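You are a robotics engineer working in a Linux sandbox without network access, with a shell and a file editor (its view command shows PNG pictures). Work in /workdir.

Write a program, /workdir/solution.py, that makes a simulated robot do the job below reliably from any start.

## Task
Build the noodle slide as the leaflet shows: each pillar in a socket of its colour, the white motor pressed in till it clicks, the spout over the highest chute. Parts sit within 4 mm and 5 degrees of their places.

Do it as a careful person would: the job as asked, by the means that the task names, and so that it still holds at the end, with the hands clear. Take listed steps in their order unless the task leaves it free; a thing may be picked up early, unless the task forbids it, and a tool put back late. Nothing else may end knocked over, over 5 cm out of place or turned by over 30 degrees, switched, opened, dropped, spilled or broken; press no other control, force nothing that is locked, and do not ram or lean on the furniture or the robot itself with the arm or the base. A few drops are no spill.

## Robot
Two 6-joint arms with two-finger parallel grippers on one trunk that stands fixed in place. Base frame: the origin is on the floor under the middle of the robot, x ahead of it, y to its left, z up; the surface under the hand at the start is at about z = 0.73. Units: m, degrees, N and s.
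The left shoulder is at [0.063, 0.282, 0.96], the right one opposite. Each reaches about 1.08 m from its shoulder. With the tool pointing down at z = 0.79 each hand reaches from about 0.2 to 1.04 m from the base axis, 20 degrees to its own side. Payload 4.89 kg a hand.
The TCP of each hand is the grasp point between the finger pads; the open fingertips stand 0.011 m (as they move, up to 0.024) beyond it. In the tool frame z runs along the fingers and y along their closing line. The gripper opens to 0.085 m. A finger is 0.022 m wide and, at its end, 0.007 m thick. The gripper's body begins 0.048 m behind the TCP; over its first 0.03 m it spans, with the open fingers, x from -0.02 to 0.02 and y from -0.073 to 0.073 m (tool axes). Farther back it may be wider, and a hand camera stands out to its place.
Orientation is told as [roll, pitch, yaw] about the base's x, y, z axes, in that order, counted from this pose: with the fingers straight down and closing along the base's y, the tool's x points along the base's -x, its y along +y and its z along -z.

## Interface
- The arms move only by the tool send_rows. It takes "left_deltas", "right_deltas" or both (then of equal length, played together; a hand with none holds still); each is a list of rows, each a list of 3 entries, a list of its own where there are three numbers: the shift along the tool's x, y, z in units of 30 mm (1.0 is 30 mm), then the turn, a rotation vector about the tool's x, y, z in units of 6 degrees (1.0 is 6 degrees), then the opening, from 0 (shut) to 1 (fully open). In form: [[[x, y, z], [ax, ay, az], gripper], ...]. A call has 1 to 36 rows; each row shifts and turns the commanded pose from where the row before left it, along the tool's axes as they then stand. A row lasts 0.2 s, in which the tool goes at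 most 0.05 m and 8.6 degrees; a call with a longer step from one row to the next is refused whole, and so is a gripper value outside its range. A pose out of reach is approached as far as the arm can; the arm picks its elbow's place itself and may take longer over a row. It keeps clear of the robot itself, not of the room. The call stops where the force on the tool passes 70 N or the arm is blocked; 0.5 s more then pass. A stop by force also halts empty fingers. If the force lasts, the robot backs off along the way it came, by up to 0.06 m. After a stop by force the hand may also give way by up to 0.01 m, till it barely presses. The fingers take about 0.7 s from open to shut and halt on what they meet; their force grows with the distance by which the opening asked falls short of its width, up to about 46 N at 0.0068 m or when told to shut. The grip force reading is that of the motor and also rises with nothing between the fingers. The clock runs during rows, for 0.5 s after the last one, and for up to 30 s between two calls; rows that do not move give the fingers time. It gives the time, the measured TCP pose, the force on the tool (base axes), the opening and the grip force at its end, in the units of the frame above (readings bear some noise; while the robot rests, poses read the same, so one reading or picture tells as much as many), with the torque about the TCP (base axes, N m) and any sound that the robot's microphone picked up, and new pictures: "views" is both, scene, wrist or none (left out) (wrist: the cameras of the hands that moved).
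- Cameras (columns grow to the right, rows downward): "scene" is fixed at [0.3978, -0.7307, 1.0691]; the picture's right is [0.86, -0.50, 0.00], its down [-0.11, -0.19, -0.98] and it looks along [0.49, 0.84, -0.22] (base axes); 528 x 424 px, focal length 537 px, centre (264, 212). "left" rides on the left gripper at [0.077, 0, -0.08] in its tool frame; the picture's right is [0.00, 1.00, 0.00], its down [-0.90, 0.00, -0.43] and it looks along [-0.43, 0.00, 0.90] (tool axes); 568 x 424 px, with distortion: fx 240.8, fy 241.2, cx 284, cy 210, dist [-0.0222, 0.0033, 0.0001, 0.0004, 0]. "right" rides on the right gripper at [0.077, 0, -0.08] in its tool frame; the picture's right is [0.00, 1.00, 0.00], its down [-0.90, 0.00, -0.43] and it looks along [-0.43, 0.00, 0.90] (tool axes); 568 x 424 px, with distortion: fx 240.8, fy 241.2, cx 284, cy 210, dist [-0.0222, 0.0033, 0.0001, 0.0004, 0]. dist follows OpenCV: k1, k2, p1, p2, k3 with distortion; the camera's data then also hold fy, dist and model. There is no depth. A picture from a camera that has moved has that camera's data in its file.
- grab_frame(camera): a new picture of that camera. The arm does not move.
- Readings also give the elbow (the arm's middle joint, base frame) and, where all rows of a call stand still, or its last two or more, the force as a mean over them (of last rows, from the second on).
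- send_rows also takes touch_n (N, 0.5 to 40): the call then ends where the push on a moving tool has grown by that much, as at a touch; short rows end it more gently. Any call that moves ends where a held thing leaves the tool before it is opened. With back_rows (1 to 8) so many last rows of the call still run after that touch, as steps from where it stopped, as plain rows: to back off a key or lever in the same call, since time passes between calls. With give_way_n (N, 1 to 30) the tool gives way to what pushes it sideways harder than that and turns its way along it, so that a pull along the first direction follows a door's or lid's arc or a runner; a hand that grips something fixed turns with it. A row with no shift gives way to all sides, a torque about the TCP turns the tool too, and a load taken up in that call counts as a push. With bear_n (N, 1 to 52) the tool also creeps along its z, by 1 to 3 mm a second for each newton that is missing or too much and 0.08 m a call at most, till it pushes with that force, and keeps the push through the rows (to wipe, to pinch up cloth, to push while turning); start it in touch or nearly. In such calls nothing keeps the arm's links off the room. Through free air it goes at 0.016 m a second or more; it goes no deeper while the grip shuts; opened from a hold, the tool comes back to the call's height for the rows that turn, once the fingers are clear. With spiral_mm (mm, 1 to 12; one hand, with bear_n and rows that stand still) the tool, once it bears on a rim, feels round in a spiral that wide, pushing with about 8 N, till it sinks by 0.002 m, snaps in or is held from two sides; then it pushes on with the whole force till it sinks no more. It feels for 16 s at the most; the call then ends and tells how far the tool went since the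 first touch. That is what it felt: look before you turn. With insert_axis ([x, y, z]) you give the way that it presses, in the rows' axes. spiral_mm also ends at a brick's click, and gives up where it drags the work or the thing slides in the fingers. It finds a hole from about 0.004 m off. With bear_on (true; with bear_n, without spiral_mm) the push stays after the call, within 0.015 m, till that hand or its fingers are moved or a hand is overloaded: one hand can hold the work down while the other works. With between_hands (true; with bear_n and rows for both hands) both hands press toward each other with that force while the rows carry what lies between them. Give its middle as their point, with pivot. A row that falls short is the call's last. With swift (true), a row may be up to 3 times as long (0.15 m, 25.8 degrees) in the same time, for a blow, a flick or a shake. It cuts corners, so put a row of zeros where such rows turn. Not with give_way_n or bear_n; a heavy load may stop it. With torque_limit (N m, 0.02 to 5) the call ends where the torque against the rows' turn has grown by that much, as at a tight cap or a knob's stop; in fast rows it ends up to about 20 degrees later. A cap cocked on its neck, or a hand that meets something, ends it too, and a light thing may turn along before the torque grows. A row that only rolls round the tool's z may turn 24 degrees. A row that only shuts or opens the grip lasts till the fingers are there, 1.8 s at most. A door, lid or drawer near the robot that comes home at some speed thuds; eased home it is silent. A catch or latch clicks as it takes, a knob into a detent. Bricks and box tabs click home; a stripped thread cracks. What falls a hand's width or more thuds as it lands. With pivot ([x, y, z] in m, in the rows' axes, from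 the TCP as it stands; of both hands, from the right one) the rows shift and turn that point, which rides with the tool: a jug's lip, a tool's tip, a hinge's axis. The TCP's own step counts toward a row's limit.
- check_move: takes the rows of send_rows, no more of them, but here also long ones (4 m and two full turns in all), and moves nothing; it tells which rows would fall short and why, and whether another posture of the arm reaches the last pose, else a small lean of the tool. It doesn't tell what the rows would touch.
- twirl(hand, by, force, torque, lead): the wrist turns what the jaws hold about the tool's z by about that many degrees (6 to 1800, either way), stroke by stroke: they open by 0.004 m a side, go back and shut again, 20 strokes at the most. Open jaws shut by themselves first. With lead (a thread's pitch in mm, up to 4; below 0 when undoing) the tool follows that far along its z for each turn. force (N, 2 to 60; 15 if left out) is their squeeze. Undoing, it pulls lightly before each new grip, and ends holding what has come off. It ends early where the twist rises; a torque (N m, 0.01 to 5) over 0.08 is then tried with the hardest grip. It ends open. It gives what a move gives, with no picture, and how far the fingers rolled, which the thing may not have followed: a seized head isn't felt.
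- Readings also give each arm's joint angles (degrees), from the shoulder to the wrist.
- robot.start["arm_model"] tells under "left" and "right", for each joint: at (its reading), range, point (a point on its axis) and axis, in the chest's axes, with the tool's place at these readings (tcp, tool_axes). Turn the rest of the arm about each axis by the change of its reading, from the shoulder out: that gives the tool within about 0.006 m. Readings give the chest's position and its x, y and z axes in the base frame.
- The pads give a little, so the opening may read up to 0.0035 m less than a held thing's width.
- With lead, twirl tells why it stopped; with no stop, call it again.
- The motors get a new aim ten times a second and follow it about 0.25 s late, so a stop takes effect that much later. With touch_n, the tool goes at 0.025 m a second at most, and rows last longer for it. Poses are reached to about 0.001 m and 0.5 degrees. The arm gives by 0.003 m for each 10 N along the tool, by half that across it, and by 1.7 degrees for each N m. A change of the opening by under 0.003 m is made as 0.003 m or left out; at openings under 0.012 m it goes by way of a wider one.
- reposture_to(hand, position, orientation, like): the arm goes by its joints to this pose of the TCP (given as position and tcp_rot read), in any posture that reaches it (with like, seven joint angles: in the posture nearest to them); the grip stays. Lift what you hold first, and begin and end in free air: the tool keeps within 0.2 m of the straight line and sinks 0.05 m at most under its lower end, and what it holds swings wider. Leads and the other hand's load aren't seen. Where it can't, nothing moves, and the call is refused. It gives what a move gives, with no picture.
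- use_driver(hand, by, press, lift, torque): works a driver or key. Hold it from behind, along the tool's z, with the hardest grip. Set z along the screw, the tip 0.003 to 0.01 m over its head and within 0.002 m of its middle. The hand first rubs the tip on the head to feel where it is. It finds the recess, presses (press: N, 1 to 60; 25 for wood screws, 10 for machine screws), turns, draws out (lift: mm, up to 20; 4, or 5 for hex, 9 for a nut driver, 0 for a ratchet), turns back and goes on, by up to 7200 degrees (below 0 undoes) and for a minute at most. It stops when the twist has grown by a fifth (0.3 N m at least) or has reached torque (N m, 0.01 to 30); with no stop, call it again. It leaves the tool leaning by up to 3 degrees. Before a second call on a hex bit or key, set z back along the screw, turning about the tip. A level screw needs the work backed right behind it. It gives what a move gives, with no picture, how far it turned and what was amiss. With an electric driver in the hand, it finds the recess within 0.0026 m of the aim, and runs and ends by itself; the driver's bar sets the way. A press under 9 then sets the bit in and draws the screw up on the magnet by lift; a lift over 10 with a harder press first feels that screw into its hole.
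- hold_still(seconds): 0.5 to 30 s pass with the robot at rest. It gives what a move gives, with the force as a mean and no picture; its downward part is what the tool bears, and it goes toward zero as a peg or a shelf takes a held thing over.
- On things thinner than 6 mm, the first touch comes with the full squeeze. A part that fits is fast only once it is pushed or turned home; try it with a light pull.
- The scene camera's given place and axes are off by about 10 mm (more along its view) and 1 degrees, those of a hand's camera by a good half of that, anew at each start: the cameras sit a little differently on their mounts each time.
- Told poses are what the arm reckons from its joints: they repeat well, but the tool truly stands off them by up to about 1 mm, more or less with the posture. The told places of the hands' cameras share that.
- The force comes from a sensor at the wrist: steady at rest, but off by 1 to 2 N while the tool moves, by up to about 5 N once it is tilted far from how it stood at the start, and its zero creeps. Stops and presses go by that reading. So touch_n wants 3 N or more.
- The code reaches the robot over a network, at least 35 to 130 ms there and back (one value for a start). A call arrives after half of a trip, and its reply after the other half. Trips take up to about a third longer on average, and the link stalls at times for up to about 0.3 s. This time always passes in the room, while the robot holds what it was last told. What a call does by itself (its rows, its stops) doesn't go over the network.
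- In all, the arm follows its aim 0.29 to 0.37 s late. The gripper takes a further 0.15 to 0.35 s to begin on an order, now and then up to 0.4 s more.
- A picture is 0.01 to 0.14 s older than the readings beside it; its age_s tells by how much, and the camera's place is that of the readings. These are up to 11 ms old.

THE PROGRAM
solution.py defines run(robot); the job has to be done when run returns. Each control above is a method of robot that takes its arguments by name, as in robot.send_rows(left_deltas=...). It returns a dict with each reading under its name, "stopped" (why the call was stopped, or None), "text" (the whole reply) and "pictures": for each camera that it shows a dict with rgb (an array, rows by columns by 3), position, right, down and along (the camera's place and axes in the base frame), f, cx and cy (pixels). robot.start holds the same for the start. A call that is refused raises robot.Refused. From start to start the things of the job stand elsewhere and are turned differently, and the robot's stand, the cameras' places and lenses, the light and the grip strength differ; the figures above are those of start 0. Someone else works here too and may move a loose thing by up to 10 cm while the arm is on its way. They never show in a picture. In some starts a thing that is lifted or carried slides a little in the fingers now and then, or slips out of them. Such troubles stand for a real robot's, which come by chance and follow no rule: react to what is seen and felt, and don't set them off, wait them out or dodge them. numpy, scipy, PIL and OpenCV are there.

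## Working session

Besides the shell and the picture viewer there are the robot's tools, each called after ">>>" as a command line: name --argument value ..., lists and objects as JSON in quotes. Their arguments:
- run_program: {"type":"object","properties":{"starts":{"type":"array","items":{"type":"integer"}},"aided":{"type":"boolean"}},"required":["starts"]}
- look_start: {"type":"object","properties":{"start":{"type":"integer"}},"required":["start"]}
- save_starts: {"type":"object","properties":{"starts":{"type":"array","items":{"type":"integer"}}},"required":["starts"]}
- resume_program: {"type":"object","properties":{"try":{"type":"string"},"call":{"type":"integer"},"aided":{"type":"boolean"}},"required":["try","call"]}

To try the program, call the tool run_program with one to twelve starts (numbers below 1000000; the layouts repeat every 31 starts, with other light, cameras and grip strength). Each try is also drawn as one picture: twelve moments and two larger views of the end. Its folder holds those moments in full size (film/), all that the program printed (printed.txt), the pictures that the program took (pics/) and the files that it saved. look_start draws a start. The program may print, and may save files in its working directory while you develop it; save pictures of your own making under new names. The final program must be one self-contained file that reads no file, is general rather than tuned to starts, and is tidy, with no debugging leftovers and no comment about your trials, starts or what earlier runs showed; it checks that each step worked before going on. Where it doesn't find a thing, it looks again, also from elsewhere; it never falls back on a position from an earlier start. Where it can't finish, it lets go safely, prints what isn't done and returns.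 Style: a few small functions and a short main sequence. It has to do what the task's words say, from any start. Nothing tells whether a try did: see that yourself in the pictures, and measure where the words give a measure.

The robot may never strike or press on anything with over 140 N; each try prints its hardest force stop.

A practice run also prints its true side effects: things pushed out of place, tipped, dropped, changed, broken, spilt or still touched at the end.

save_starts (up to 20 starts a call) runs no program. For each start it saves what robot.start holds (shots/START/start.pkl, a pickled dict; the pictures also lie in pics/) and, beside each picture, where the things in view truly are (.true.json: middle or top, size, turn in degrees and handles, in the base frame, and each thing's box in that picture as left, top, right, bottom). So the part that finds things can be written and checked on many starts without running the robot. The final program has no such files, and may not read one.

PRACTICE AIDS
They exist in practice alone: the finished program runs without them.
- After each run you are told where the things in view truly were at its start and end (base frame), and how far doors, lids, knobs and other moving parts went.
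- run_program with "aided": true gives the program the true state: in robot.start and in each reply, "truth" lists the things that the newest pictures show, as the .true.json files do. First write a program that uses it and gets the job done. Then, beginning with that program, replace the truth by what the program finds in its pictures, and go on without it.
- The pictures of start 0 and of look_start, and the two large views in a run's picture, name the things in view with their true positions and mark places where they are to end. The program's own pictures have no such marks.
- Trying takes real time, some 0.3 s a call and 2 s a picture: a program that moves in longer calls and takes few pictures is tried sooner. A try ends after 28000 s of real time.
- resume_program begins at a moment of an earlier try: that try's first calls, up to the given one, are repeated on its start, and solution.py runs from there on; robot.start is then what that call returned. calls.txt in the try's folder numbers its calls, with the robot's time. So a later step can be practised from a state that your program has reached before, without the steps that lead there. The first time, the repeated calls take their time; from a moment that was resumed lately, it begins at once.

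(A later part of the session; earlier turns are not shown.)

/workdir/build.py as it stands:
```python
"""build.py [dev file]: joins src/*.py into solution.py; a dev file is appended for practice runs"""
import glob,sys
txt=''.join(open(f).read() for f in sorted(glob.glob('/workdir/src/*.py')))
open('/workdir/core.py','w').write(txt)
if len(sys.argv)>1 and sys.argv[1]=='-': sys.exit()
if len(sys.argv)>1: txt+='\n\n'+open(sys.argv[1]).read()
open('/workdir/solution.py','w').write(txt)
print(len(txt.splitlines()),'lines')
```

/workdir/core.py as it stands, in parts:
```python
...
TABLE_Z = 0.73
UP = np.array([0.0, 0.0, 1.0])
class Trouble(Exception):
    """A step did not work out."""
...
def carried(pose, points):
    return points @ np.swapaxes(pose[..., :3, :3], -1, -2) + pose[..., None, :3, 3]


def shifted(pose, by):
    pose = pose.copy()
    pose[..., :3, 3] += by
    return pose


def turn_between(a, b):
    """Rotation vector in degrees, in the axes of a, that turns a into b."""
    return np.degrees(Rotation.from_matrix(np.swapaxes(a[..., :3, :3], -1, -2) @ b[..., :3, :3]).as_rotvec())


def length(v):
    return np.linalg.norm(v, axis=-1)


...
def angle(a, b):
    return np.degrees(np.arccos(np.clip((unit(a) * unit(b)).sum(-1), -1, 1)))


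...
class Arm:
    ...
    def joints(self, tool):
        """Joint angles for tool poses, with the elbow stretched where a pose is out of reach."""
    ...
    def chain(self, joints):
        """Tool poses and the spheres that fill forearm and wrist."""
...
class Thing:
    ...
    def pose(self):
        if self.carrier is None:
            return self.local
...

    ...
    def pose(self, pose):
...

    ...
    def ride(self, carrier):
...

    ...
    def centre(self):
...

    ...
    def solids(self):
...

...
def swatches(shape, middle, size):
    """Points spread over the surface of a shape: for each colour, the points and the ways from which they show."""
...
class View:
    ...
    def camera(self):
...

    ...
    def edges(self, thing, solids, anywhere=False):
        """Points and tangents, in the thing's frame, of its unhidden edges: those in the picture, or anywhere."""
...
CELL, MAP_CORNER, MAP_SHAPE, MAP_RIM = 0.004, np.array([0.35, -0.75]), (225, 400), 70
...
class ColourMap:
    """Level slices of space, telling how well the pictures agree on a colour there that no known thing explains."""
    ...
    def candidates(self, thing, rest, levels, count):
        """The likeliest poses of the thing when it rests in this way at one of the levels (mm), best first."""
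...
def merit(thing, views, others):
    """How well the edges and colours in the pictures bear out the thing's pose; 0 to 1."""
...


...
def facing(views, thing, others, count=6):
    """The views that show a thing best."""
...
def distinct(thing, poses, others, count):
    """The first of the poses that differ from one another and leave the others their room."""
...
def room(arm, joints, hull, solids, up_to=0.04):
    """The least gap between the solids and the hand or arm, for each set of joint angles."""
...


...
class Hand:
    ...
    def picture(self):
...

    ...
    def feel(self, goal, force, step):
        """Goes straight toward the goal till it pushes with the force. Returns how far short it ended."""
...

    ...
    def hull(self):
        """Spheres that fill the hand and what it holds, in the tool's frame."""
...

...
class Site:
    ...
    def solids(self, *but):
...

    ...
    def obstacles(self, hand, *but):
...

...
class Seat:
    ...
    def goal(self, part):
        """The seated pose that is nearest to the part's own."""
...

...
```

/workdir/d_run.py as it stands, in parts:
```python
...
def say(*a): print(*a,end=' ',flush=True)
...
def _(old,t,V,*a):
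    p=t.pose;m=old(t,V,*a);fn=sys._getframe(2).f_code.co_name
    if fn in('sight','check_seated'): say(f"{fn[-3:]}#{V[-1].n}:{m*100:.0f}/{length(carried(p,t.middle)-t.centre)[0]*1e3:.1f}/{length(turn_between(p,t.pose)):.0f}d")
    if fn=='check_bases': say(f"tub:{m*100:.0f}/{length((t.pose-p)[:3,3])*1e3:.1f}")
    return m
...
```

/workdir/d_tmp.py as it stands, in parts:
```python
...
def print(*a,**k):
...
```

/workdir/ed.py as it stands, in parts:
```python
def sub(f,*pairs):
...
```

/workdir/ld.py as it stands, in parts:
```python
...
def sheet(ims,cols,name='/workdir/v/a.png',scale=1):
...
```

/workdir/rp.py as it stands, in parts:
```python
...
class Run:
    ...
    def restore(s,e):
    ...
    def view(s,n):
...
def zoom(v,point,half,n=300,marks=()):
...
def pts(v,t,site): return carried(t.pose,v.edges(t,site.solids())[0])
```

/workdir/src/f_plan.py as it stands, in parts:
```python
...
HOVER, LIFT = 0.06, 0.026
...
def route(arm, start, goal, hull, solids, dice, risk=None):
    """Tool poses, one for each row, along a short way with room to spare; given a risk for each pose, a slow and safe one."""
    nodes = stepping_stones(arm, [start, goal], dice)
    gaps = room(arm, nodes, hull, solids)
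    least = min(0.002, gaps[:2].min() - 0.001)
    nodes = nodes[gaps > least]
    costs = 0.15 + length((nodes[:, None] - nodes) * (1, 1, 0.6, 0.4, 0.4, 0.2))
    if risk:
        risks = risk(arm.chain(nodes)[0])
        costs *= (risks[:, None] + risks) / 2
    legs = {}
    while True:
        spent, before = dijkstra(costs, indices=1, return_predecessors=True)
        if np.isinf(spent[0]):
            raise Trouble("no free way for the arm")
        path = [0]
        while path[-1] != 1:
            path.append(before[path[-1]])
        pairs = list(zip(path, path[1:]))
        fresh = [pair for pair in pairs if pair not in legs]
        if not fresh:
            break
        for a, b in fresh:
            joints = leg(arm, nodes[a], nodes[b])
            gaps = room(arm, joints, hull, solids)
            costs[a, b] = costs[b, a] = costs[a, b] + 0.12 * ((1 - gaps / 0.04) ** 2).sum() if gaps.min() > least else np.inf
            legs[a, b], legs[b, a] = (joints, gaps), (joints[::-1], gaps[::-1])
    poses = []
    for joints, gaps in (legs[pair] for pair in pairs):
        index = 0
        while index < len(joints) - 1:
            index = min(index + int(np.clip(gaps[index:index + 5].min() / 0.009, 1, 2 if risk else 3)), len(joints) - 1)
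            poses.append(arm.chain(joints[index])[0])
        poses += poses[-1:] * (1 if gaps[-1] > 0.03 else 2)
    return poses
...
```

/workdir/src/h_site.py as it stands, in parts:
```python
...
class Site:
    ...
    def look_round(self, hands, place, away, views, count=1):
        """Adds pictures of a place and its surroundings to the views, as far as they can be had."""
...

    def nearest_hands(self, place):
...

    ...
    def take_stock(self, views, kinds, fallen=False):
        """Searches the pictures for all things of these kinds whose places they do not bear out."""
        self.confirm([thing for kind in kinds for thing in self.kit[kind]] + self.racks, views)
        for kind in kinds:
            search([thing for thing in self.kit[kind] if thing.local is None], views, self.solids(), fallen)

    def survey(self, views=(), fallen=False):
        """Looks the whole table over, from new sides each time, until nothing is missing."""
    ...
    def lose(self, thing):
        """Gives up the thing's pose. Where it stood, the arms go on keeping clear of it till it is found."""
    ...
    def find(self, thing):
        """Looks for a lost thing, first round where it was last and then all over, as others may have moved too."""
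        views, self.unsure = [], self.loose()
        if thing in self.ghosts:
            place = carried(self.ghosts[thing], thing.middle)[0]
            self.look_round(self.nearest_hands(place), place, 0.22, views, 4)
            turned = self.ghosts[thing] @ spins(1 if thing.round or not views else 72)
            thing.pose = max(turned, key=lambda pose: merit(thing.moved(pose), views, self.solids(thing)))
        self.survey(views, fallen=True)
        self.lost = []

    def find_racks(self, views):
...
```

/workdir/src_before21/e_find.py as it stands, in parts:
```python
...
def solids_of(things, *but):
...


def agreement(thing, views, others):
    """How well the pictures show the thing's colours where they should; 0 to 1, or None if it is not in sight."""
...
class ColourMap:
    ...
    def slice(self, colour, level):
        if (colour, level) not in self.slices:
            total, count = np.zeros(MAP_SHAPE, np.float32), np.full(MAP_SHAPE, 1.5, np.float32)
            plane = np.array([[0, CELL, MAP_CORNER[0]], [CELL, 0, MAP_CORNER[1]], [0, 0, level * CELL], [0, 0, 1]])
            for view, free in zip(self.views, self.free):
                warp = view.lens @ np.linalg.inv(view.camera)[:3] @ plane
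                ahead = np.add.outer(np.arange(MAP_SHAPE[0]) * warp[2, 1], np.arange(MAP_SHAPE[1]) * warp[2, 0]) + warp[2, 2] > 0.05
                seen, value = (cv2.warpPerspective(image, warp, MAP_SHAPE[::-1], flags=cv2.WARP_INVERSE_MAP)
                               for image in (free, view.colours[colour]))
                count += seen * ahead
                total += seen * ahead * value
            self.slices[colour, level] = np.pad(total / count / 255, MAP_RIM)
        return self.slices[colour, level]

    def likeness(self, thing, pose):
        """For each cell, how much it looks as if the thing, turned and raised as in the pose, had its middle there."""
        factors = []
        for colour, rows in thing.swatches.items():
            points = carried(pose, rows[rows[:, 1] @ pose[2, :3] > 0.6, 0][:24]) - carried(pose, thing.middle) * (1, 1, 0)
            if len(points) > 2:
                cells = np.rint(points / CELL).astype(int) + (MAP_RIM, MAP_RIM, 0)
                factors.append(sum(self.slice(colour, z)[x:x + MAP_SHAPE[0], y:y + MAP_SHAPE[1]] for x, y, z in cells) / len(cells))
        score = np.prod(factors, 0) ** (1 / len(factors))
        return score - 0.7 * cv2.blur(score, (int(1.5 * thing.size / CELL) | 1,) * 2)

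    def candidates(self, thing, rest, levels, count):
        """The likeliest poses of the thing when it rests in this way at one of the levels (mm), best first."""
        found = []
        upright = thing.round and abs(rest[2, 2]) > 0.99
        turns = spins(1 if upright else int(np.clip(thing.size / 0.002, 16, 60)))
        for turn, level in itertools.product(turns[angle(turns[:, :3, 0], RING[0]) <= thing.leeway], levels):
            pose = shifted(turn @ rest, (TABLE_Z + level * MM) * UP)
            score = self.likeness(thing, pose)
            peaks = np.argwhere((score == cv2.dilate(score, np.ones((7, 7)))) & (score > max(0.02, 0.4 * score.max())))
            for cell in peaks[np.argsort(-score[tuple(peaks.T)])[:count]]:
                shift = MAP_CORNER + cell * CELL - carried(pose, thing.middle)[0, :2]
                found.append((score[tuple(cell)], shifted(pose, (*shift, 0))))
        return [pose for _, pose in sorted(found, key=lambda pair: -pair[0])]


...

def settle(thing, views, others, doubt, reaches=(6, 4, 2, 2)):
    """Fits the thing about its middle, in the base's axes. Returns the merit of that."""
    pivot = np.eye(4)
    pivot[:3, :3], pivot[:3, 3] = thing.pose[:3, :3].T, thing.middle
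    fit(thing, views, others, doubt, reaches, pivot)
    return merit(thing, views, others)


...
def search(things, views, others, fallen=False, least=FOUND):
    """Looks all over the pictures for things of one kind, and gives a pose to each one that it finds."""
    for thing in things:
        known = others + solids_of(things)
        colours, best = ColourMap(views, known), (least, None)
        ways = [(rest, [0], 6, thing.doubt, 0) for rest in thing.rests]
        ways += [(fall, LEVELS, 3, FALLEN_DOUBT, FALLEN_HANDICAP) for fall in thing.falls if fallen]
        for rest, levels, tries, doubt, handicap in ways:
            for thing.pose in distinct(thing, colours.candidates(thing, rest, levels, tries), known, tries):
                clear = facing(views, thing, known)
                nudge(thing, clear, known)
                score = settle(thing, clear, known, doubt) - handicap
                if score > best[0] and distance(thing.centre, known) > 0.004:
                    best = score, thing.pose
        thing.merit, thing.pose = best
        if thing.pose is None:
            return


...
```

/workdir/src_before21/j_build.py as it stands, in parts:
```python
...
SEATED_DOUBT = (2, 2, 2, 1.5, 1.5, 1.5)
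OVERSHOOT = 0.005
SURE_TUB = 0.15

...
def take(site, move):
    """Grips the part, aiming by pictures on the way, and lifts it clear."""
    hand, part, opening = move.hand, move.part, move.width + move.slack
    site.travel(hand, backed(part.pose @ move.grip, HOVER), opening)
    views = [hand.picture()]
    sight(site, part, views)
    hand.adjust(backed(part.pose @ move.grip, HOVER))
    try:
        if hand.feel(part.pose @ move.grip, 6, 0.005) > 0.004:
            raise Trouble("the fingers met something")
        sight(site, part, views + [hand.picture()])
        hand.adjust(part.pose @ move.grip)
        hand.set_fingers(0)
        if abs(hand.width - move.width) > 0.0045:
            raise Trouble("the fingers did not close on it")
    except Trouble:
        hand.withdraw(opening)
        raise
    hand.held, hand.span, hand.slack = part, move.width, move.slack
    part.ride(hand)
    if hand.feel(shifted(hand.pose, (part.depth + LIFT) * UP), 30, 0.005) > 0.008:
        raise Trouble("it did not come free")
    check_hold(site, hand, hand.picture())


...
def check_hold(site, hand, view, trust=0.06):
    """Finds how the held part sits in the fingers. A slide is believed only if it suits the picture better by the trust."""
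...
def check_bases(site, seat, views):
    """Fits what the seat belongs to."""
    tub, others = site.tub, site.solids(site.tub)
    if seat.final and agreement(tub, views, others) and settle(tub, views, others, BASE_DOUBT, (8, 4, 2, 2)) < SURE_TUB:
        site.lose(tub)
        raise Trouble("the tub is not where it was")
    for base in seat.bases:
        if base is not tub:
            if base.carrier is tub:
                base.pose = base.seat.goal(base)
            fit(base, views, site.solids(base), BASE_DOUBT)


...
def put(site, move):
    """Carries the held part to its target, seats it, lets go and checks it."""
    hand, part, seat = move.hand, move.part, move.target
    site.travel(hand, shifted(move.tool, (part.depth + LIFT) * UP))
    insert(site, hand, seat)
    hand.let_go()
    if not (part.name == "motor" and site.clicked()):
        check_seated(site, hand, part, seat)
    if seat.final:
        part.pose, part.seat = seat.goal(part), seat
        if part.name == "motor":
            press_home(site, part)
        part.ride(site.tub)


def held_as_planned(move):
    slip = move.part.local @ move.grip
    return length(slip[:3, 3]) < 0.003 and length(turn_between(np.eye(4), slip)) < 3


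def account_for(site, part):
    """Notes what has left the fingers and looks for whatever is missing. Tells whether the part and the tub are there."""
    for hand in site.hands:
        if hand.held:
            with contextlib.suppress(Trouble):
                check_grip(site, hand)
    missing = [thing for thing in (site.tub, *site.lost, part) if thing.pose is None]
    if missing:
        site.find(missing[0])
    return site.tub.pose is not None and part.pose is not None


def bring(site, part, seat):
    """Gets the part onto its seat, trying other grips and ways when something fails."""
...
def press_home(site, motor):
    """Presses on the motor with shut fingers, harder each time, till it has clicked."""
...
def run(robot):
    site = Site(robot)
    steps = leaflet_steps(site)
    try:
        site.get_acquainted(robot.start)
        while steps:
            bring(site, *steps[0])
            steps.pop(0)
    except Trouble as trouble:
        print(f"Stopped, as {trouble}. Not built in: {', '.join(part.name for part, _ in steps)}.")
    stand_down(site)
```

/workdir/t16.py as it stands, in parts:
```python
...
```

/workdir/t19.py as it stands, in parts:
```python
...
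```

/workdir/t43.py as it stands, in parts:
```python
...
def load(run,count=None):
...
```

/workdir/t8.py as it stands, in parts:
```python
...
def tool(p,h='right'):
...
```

View /workdir/v/a.png

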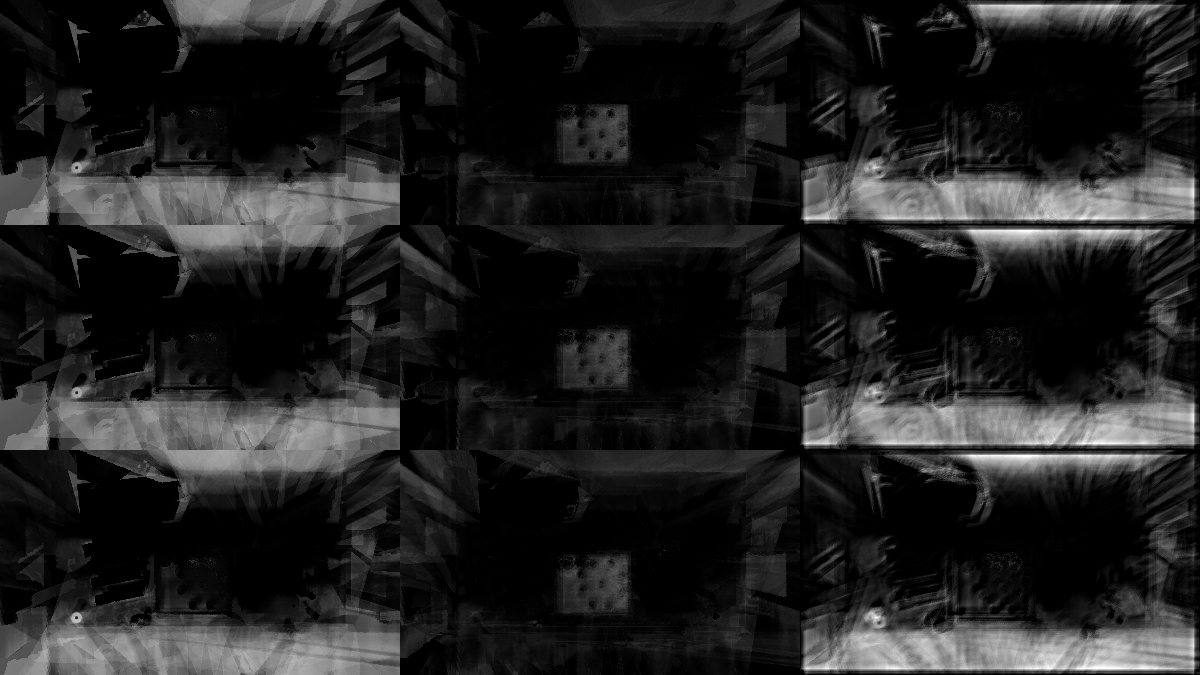

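```bash
cd /workdir && ls runs | grep -E "^0(15|16|19|2)" | tr '\n' ' '; cat > t59.py <<'EOF'
"""rank of the true place among the colour candidates, by variant"""
from rp import *
import core
class Var(ColourMap):
    mode='constant';prior=False;k=.7
    def slice(s,c,l):
        key=(c,l,s.mode)
        if key not in s.slices:
            x=ColourMap.slice(s,c,l);s.slices[key]=np.pad(x[70:-70,70:-70],70,mode=s.mode)
        return s.slices[key]
    def likeness(s,t,p):
        factors=[]
        for colour, rows in t.swatches.items():
            points = carried(p, rows[rows[:, 1] @ p[2, :3] > 0.6, 0][:24]) - carried(p, t.middle) * (1, 1, 0)
            if len(points) > 2:
                cells = np.rint(points / CELL).astype(int) + (MAP_RIM, MAP_RIM, 0)
                factors.append(sum(s.slice(colour, z)[x:x + MAP_SHAPE[0], y:y + MAP_SHAPE[1]] for x, y, z in cells) / len(cells))
        score = np.prod(factors, 0) ** (1 / len(factors))
        x=score - s.k * cv2.blur(score, (int(1.5 * t.size / CELL) | 1,) * 2)
        if s.prior:
            w=cv2.blur(s.slice('wood',round(TABLE_Z/CELL)),(41,41))[70:-70,70:-70];x=x*np.clip(w/.25,.3,1)
        return x
for name in sys.argv[1:]:
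    R=Run(name);first=min(R.marks);V=[R.view(n) for n in sorted(R.log) if n<=first][:16]
    R.restore(R.marks[first]);s=R.site;out=[]
    for kind in('motor','basket','spout','red','riser'):
        t=s.kit[kind][0]
        if t.pose is None: continue
        c=t.centre;p=t.pose;rest=min(t.rests,key=lambda r:length(r[2,:3]-p[2,:3])*(not t.round)+abs(r[2,3]+.73-p[2,3]))
        order=list(s.kit);later=[x for k in order[order.index(kind):] for x in s.kit[k]]
        known=s.solids(*later,*s.racks);C=Var(V,known);ranks=[]
        for C.mode,C.prior,C.k in(('constant',0,.7),('edge',0,.7),('edge',1,.7),('edge',0,.9),('edge',1,.9)):
            cand=distinct(t,C.candidates(t,rest,[0],30),known,30)
            ranks.append(next((i for i,q in enumerate(cand) if length(carried(q,t.middle)[0]-c)<.015 and (t.round or length(turn_between(q,p))<25)),99))
        if max(ranks)>1: out.append(f"{kind}{ranks}")
    print(name,*out,flush=True)
EOF
export OMP_NUM_THREADS=1 OPENBLAS_NUM_THREADS=1; (python t59.py $(ls runs | grep -E "^0(19|21)") > o1.txt 2>&1 & python t59.py $(ls runs | grep -E "^0(16|20)") > o2.txt 2>&1; wait); cat o1.txt o2.txt
```

```text
015_start0 015_start11 015_start12 015_start14 015_start15 015_start2 015_start29 015_start6 016_start12 016_start15 016_start16 016_start18 016_start19 016_start2 016_start30 016_start6 019_start20 019_start21 019_start22 019_start24 019_start25 019_start33 019_start43 019_start61 020_start26 020_start27 020_start28 020_start32 020_start34 020_start36 020_start38 020_start40 021_start42 021_start45 021_start51 021_start57 021_start58 021_start59 021_start74 021_start92 019_start20 spout[99, 99, 99, 99, 99] red[1, 1, 1, 2, 2]
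019_start21 motor[8, 2, 1, 2, 1] riser[2, 2, 2, 2, 2]
019_start22
019_start24 motor[99, 21, 14, 0, 0]
019_start25 riser[2, 2, 2, 2, 2]
019_start33
019_start43
019_start61
021_start42 motor[9, 0, 0, 0, 0] riser[2, 2, 2, 1, 1]
021_start45 motor[4, 0, 0, 0, 0]
021_start51 riser[2, 2, 2, 2, 2]
021_start57
021_start58 spout[6, 6, 6, 5, 5]
021_start59 spout[3, 3, 3, 3, 3]
021_start74 motor[6, 0, 0, 0, 0] spout[2, 2, 2, 1, 1]
021_start92
Traceback (most recent call last):
  File "/workdir/t59.py", line 24, in <module>
    R=Run(name);first=min(R.marks);V=[R.view(n) for n in sorted(R.log) if n<=first][:16]
  File "/workdir/rp.py", line 11, in __init__
    s.dir=glob.glob(f'/workdir/runs/{name}')[0];D=pickle.load(open(s.dir+'/log.pkl','rb'));s.log={e['n']:e for e in D['log']};s.start=D['start'];s.marks=D['marks']
                                                  ~~~~~~~~~~~^^^^^^^^^^^^^^^^^^^^^^^^^^^^^
EOFError: Ran out of input
```

```bash
cd /workdir && cat > t60.py <<'EOF'
"""slides in all logs: shift of the part's middle in tool axes and in base axes"""
from rp import *
for name in sorted(d.split('/')[-1] for d in glob.glob('runs/0[12]*') if d[5:8] in('015','016','019','021')):
    try: D=pickle.load(open(f'runs/{name}/log.pkl','rb'))
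    except Exception: continue
    L=D['log']
    if 'S' not in globals(): S=Run(name).site
    for a,b in zip(L,L[1:]):
        i=a['part']
        if i is None or b['part']!=i: continue
        (la,ca),(lb,cb)=a['things'][i],b['things'][i]
        if ca in('left','right') and ca==cb:
            t=S.things[i];d=lb@np.linalg.inv(la);sh=(carried(lb,t.middle)-carried(la,t.middle))[0];tool=a['hands'][ca=='left']['pose'];turn=turn_between(np.eye(4),d)[1]
            if length(d[:3,3])>.005 or abs(turn)>4: print(name[2:],a['n'],a['fn'][:4],t.name[:6],'tool',(d[:3,3]*1e3).round(),'base',(tool[:3,:3]@d[:3,3]*1e3).round(),'turn %.0f'%turn,'tilt %.0f'%angle(tool[:3,2],-UP))
EOF
python t60.py
```

```text
5_start0 355 take riser tool [-3. -0.  4.] base [ 4.  1. -3.] turn 2 tilt 23
5_start11 349 take riser tool [-3. -0.  4.] base [ 3. -4. -2.] turn 2 tilt 30
5_start14 386 take riser tool [-5. -0.  6.] base [ 6. -4. -3.] turn 3 tilt 31
5_start6 152 take chute tool [1. 1. 9.] base [ 1.  1. -9.] turn -7 tilt 0
9_start43 217 line yellow tool [-3. -0.  5.] base [ 3.  2. -4.] turn 1 tilt 15
9_start43 242 line chute tool [ 0. -0.  9.] base [ 0.  0. -9.] turn 2 tilt 0
9_start43 413 take riser tool [17.  0. 10.] base [  2.  -0. -20.] turn 1 tilt 65
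9_start61 106 take red pi tool [-5. -0.  7.] base [ 8.  2. -4.] turn 3 tilt 31
1_start45 103 line red pi tool [-4.  0.  5.] base [ 5.  4. -2.] turn 4 tilt 30
1_start45 295 take blue p tool [10. -0. 16.] base [ -1.  -0. -19.] turn -0 tilt 30
1_start59 250 line chute tool [0. 0. 9.] base [ 0.  0. -9.] turn 6 tilt 0
1_start59 318 line chute tool [-0. -0.  5.] base [-0. -0. -5.] turn 2 tilt 0
1_start74 265 take white  tool [ 2.  0. 19.] base [ -0.  -0. -19.] turn -0 tilt 7
1_start74 327 take blue p tool [17.  0. 22.] base [ -0.   0. -28.] turn -0 tilt 38
1_start74 329 line blue p tool [3. 0. 4.] base [ 0. -0. -5.] turn -13 tilt 39
1_start74 331 line blue p tool [-2. -0. 10.] base [ 2. -5. -9.] turn -9 tilt 25
1_start74 334 line blue p tool [ 14.  -1. -13.] base [-6. 16.  9.] turn -10 tilt 17
```

```bash
cd /workdir && grep -n -B3 -A4 -E "\*\*\* (riser|spout|dish|basket)" runs/021_start{92,51,59,57}/log.txt | cut -c1-330 | sed 's/runs.021_start//; s/.log.txt//'; cat > t61.py <<'EOF'
from rp import *
R=Run('021_start74');R.view(329);s=R.site;h=R.hand;L=R.log[329]['things'];R.restore(R.log[327]);i=R.log[327]['part'];t=s.things[i];t.local=L[i][0]
print('foot above table',(t.pose[2,3]-.73)*1e3,'gap',room(h.arm,h.arm.joints(h.pose[None]),h.hull(),s.obstacles(h)))
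EOF
python t61.py
```

```text
92-47-    put hold#527:57/0.8/0.3d pil:82/0.3 f14:5.2 pil:81/1.1 ted#534:54/2.0/0d miss2.0/0.4 
92-48-#534 1175s riser l60/60 [ 696.  -445.1  798. ]  ght#539:53/1.5/0d f6:0.5 ght#543:48/1.1/0d f30:0.1 hold#548:53/0.4/0.5d w27.6 
92-49-    put hold#551:44/0.4/0.8d mot:50/0.5 f14:6.7 tub:0/0.6 
92:50:  *** riser: the tub is not where it was
92-51-
92-52-  TRUTH#564 tub [853. -17. 748.] tilt0 off - 
92-53-  TRUTH#564 blue [931. -93. 837.] tilt0 off - 
92-54-  TRUTH#564 blue [937. -24. 837.] tilt0 off - 
--
51-34-#395 872s spout r40/50 [ 574.  -297.3  740. ] STATION ght#397:60/0.4/1d f6:0.6 ght#401:53/0.2/0d f30:0.5 hold#406:47/0.4/0.2d w27.6 
51-35-    put hold#408:37/0.2/-0.0d bla:54/1.0 f14:5.3 bla:60/0.5 ted#417:38/1.8/3d miss1.8/2.8 
51-36-#417 925s spout r45/45 [ 851.2 -262.4  985.6]  ght#419:29/4.0/0d 
51:37:  *** spout: it is not where it was
51-38-
51-39-  FIND#446 spout (array([ 850. , -260.6,  985.4]), 1, np.float64(0.55)) cpu 4 
51-40-#446 992s spout r46/45 [ 850.  -260.6  985.4]  ght#450:44/2.3/1d f6:0.3 ght#454:40/1.7/1d f30:1.4 hold#459:44/0.6/-1.2d w27.6 
51-41-    put hold#461:43/0.1/-0.2d ris:53/0.7 f14:6.1 ris:50/0.9 ted#471:32/1.0/0d miss1.0/0.4 
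51-42-#471 1045s black pillar r7/7 [ 872.9 -275.9  854.1]  ght#474:49/0.8/0d f6:0.1 ght#478:51/0.5/0d f30:0.4 hold#482:48/1.3/0.3d w24.0 
51-43-    put hold#484:43/0.4/0.1d tub:50/0.2 f14:4.4 tub:47/0.2 ted#491:41/0.6/0d miss0.6/0.3 
51-44-#491 1088s dish r7/7 [ 784.2 -483.9  748.7]  ght#494:0/2.4/0d 
51:45:  *** dish: it is not where it was
51-46-
51-47-  FIND#520 dish (array([ 836.2, -566.6,  746.1]), 40, np.float64(0.55)) cpu 9 
51-48-#520 1146s dish r18/22 [ 836.2 -566.6  746.1]  ght#524:74/0.4/1d f6:1.3 ght#528:69/0.3/0d f30:1.2 hold#533:62/1.2/0.0d w54.8 
51-49-    put hold#535:52/1.2/0.7d tub:54/0.4 bla:57/0.3 f14:5.9 tub:52/0.4 bla:54/0.5 ted#544:74/0.6/0d miss0.6/0.2 
--
59-1-tub74 lea55 bla46 blu51 blu50 whi51 whi47 yel49 yel50 dis71 red53 red47 chu52 chu54 chu58 chu51 ris53 ris48 mot38 bas53 spo33 pil65 chu39 
59-2-#47 139s basket l0/0 [663.6 436.2 750.6]  
59-3-  TRUTH#51 basket [694. 486. 750.] tilt0 off [-30.4 -49.8   0.6] ght#51:3/4.7/0d 
59:4:  *** basket: it is not where it was
59-5-
59-6-  FIND#77 basket (array([693.8, 486.7, 750.9]), 0, np.float64(0.56)) cpu 12 
59-7-#77 208s basket l7/7 [693.8 486.7 750.9]  ght#81:57/0.8/0d f6:0.6 ght#84:54/0.4/0d f30:0.2 hold#89:51/1.0/-0.1d w57.7 
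59-8-    put hold#91:49/0.1/0.1d tub:78/0.7 f5:5.8 tub:76/0.4 ted#97:51/1.0/0d miss1.0/0.3 
--
57-34-#388 850s riser r22/22 [ 796.7 -445.4  798.3]  ght#390:69/1.2/0d f6:0.5 ght#394:64/0.4/0d f30:0.9 hold#399:59/0.5/0.2d w27.5 
57-35-    put 
57-36-  !#400 stopped in row 17 (right hand): the held thing left the tool; the commanded pose is now the measured one F [-2.2  0.  -1. ] w 0.0 <#400 heard: thud > 
57:37:  *** riser: the right hand did not arrive: stopped in row 17 (right hand): the held thing left the tool; the commanded pose is now the measured one
57-38-
57-39-  TRUTH#403 riser [ 957. -115.  757.] tilt69 off [-118.7  195.8   74. ] 
57-40-  FIND#427 riser (array([ 955.7, -116.2,  757.2]), 68, np.float64(0.53)) cpu 12 
57-41-#427 937s riser r56/65 [ 955.7 -116.2  757.2]  ght#431:61/1.1/2d f6:0.7 ght#435:60/0.7/0d f30:0.4 hold#439:55/0.4/1.0d w27.5 
foot above table 23.10233961269215 gap [-0.]
```

```bash
cd /workdir && export OMP_NUM_THREADS=1 OPENBLAS_NUM_THREADS=1; (python t59.py $(ls runs | grep -E "^020") > o1.txt 2>&1 & for r in $(ls runs | grep -E "^01[56]"); do python t59.py $r 2>&1 | tail -1; done > o2.txt; wait); cat o1.txt o2.txt | cut -c1-150
```

```text
020_start26 spout[5, 5, 5, 3, 3] riser[5, 4, 2, 2, 2]
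020_start27 spout[11, 11, 11, 11, 11]
020_start28
020_start32 motor[3, 0, 0, 0, 0] riser[3, 3, 3, 3, 3]
020_start34
020_start36
020_start38 motor[13, 9, 9, 3, 2]
020_start40 motor[5, 1, 1, 1, 1]
015_start0
015_start11 motor[20, 13, 11, 1, 0] riser[2, 2, 2, 2, 2]
015_start12
015_start14 riser[2, 2, 2, 0, 0]
015_start15 spout[3, 3, 3, 3, 3]
015_start2 basket[0, 0, 0, 99, 99] red[1, 1, 1, 2, 2] riser[2, 2, 2, 2, 2]
015_start29
015_start6 motor[99, 99, 26, 99, 99] riser[1, 3, 2, 1, 1]
EOFError: Ran out of input
EOFError: Ran out of input
EOFError: Ran out of input
EOFError: Ran out of input
EOFError: Ran out of input
EOFError: Ran out of input
EOFError: Ran out of input
EOFError: Ran out of input
```

```bash
cd /workdir && cat > t62.py <<'EOF'
from rp import *
ims=[]
for name,kind in (('015_start2','basket'),('015_start6','motor'),('020_start27','spout')):
    R=Run(name);first=min(R.marks);ns=[n for n in sorted(R.log) if n<=first];V=[R.view(n) for n in ns][:16]
    R.restore(R.marks[first]);s=R.site;t=s.kit[kind][0];print(name,len(ns),t.centre,t.pose[:3,2],merit(t,facing(V,t,s.solids(t)),s.solids(t)))
    C=ColourMap(V,s.solids(t,*s.racks));L=C.likeness(t,shifted(t.pose,-t.pose[:3,3]*(1,1,0)));c=np.rint((t.centre[:2]-MAP_CORNER)/CELL).astype(int);print(L[c[0]-2:c[0]+3,c[1]-2:c[1]+3].max(),L.max())
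    for v in facing(V,t,s.solids(t),4): ims.append(zoom(v,t.centre,.09*240/length(v.camera[:3,3]-t.centre),300,[(pts(v,t,s)[::3],(255,0,0))]))
sheet(ims,4)
EOF
python t62.py
```

```text
015_start2 18 [0.54 0.53 0.75] [-0.  0.  1.] 0.5445218879284651
0.2668547 0.2668547
015_start6 18 [0.52 0.44 0.76] [-0.  0.  1.] 0.29704043096648847
0.15467598 0.2685266
020_start27 18 [ 0.81 -0.29  0.74] [ 0.92 -0.39 -0.  ] 0.2644447494155248
0.3631042 0.3631042
```

View /workdir/v/a.png

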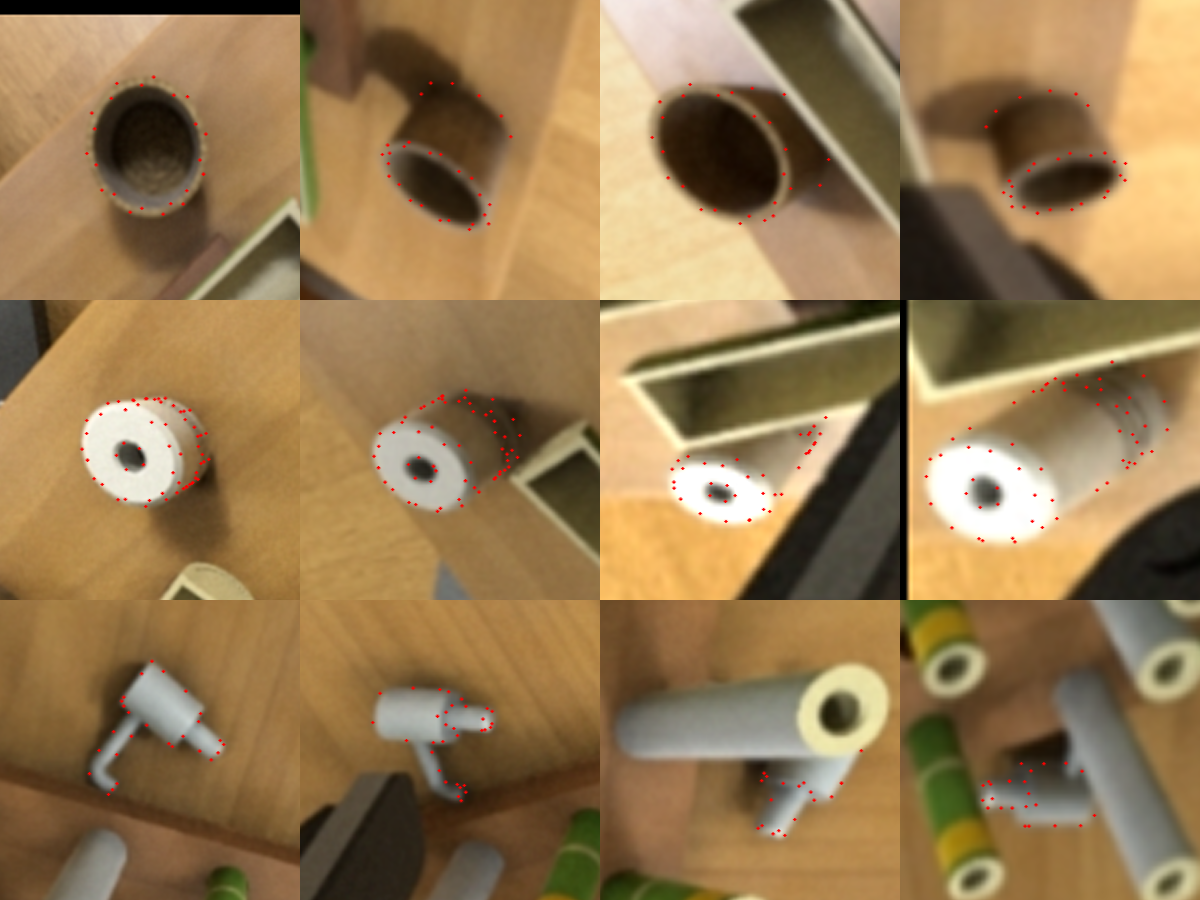

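```bash
cd /workdir && cat > /tmp/e1.py <<'EOF'
from ed import *
sub('src/e_find.py','np.pad(total / count / 255, MAP_RIM)','np.pad(total / count / 255, MAP_RIM, "edge")',
'score - 0.7 * cv2.blur','score - 0.85 * cv2.blur','max(0.02, 0.4 * score.max())','max(0.01, 0.25 * score.max())',
'''    """Looks all over the pictures for things of one kind, and gives a pose to each one that it finds."""
    for thing in things:
        known = others + solids_of(things)
        colours, best = ColourMap(views, known), (least, None)
        ways = [(rest, [0], 6, thing.doubt, 0) for rest in thing.rests]
''','''    """Looks all over the pictures for things of one kind, and gives each the best pose that it finds, if any."""
    for thing in things:
        known = others + solids_of(things, thing)
        colours, best = ColourMap(views, known), (least if thing.pose is None else thing.merit, thing.pose)
        ways = [(rest, [0], 14 if thing.size < 0.07 else 6, thing.doubt, 0) for rest in thing.rests]
''','''def settle(''','''def in_sight(thing, views, others):
    """Whether the pictures show enough of the thing's place to judge by."""
    return sum(len(view.edges(thing, others + thing.solids)[0]) for view in views) > 50


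def settle(''')
sub('src/h_site.py','''            search([thing for thing in self.kit[kind] if thing.local is None], views, self.solids(), fallen)
''','''            wanted = [thing for thing in self.kit[kind] if thing.local is None or thing in self.lost]
            search(wanted, views, self.solids(*wanted), fallen)
            self.lost = [thing for thing in self.lost if thing not in wanted]
''','''        self.survey(views, fallen=True)
        self.lost = []
''','''        self.survey(views, fallen=True)
''')
sub('src/f_plan.py','''    gaps = room(arm, nodes, hull, solids)
    least = min(0.002, gaps[:2].min() - 0.001)
    nodes = nodes[gaps > least]
''','''    gaps = room(arm, nodes, hull, solids)
    ends, tight = np.array([start, goal])[:, :3, 3], np.minimum(gaps[:2] - 0.001, 0.002)

    def free(joints, gaps):
        return gaps > np.where(length(arm.chain(joints)[0][:, None, :3, 3] - ends) < 0.08, tight, 0.002).min(1)
    nodes = nodes[free(nodes, gaps)]
''','''            costs[a, b] = costs[b, a] = costs[a, b] + 0.12 * ((1 - gaps / 0.04) ** 2).sum() if gaps.min() > least else np.inf
''','''            nearness = 0.12 * (1 - gaps / 0.04) ** 2 + np.maximum(1 - gaps / 0.02, 0) ** 2
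            costs[a, b] = costs[b, a] = costs[a, b] + nearness.sum() if free(joints, gaps).all() else np.inf
''')
sub('src/j_build.py','''    if hand.feel(shifted(hand.pose, (part.depth + LIFT) * UP), 30, 0.005) > 0.008:
        raise Trouble("it did not come free")
    check_hold(site, hand, hand.picture())
''','''    lift(site, hand, part.centre[2] + part.depth + LIFT)


def lift(site, hand, height):
    """Raises the held part till its middle is at the height, going on where it has slid in the fingers."""
    for _ in range(3):
        if hand.held.centre[2] < height - 0.006:
            if hand.feel(shifted(hand.pose, (height - hand.held.centre[2]) * UP), 30, 0.005) > 0.008:
                raise Trouble("it did not come free")
            check_hold(site, hand, hand.picture())
''','''    if seat.final and agreement(tub, views, others) and settle(''','''    if seat.final and in_sight(tub, views, others) and settle(''',
'''    if seat.final:
        part.pose, part.seat = seat.goal(part), seat
        if part.name == "motor":
            press_home(site, part)
        part.ride(site.tub)
''','''    if seat.final:
        build_in(site, part, seat)


def build_in(site, part, seat):
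    """Notes that a seated part belongs to the slide; the motor is pressed home first."""
    part.pose, part.seat = seat.goal(part), seat
    if part.name == "motor":
        press_home(site, part)
    part.ride(site.tub)


def look_over(site):
    """Looks at the slide from all round, and gives up as lost whatever no longer sits on its seat."""
    views, place = [], site.tub.centre + 0.1 * UP
    for hand in site.nearest_hands(place):
        site.look_round([hand], place, 0.25, views, 3)
    for part in [thing for thing in site.things if thing.carrier is site.tub]:
        others = site.solids(part)
        clear = facing(views, part, others, 3)
        fallen = in_sight(part, clear, others) and settle(part, clear, others, SEATED_DOUBT) < STILL_THERE
        part.pose = part.seat.goal(part)
        if fallen:
            site.lose(part)
''','SURE_TUB = 0.15','SURE_TUB, STILL_THERE = 0.15, -1')
sub('src/j_build.py','''            steps.pop(0)
''','''            steps.pop(0)
        look_over(site)
''')
sub('d_run.py',"    if fn=='check_bases': say(f\"tub:","    if fn=='look_over': say(f\"\\n  OVER {t.name[:3]}:{m*100:.0f}/{length(carried(p,t.middle)-t.centre)[0]*1e3:.1f}/{length(turn_between(p,t.pose)):.0f}d/n{sum(len(v.edges(t,STATE['site'].solids())[0]) for v in V)}\")\n    if fn=='check_bases': say(f\"tub:")
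EOF
PYTHONPATH=. python /tmp/e1.py && python build.py - && cat > t49.py <<'EOF'
from rp import *
for name in sys.argv[1:]:
    R=Run(name);first=min(R.marks);V=[R.view(n) for n in sorted(R.log) if n<=first][:18]
    R.restore(R.marks[first]);s=R.site;old=[(t.name,t.pose,t.centre) for t in s.things if t.pose is not None];t0=time.time()
    for t in s.things[1:]: t.pose=None
    s.take_stock(V,s.kit)
    def off(t): return min([length(t.centre-c)*1e3+(angle(t.pose[:3,2],p[:3,2]) if t.round else length(turn_between(t.pose,p))) for n,p,c in old if n==t.name]+[999])
    print(name,*[f"{t.name[:3]}{int(t.merit*100) if t.pose is not None else '--'}"+(f"OFF{off(t):.0f}" if t.pose is not None and off(t)>8 else '') for t in s.things[1:-2] if t.pose is None or t.merit<.35 or off(t)>8],round(time.time()-t0),flush=True)
EOF
export OMP_NUM_THREADS=1 OPENBLAS_NUM_THREADS=1; (python t49.py $(ls runs | grep -E "^0(19|21)") > o1.txt 2>&1 & python t49.py $(ls runs | grep -E "^0(15|20)") > o2.txt 2>&1; wait); cat o1.txt o2.txt
```

```text
019_start20 spo36OFF216 27
019_start21 lea28OFF40 28
019_start22 red26 25
019_start24 mot32 25
019_start25 blu22 whi30 dis32 red29 24
019_start33 spo30 25
019_start43 spo34 27
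019_start61 ris22 26
021_start42 mot41OFF176 spo29 23
021_start45 red33 24
021_start51 bla33 blu30 yel33 dis30 spo29 28
021_start57 dis34 spo29 24
021_start58 lea34OFF10 25
021_start59 whi32 spo29 25
021_start74 bla30 27
021_start92 25
015_start0 lea-- bla33 27
015_start11 spo33 27
015_start12 bla25 27
015_start14 red32 spo29 25
015_start15 26
015_start2 spo33 24
015_start29 spo31 27
015_start6 bla29 mot29 26
020_start26 bla34 dis29 spo23 26
020_start27 24
020_start28 spo33 26
020_start32 bla34 yel34 24
020_start34 lea30OFF12 blu33 yel33 spo24OFF999 24
020_start36 lea32OFF13 24
020_start38 blu33 mot32 24
020_start40 bla29 yel32 ris30 mot28 25
```

```bash
cd /workdir && export OMP_NUM_THREADS=1 OPENBLAS_NUM_THREADS=1; (timeout 560 python t16.py 0 4 6 8 10 > o1.txt 2>&1 & timeout 560 python t16.py 12 19 23 30 > o2.txt 2>&1; wait); cat o1.txt o2.txt; python build.py d_run.py; cp solution.py keep_022.py; python -c "import solution"
```

```text
0 spo:r40/50>riser>l0/0 38
4 ris:r60/60 27
6 spo:r8/8>table>r50/40>black p>r30/30(25s) 57
8 32
10 spo:r0/90>black p>r30/30(11s) 40
rows 25.848484848484848 mean h 0.19503123670535016 max h 0.23991836505248368 min edge [0.01 0.02 0.1 ] share near edge 0.010941774130519734
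12 red:{blur7/7>pillar >r38/38(16s) ris:l65/65 spo:{blar15/15>pillar >r40/40>table>l40/50>riser>l15/15(23s) 69
19 spo:r40/40>table>l40/50>riser>l0/0(29s) 62
23 spo:r50/40>black p>l45/45 37
30 red:{blar7/7>table>{blur7/7>table>{blur7/7>table>{whir0/0>table>{whir0/0>table>{risr0/0>pillar >~r47/47>pillar >r15/15(58s) ris:l60/60 spo:l40/50>riser>l45/45 91
rows 25.52747252747253 mean h 0.19439045487914047 max h 0.2388638375623333 min edge [0.01 0.01 0.09] share near edge 0.019801980198019802
1865 lines
```

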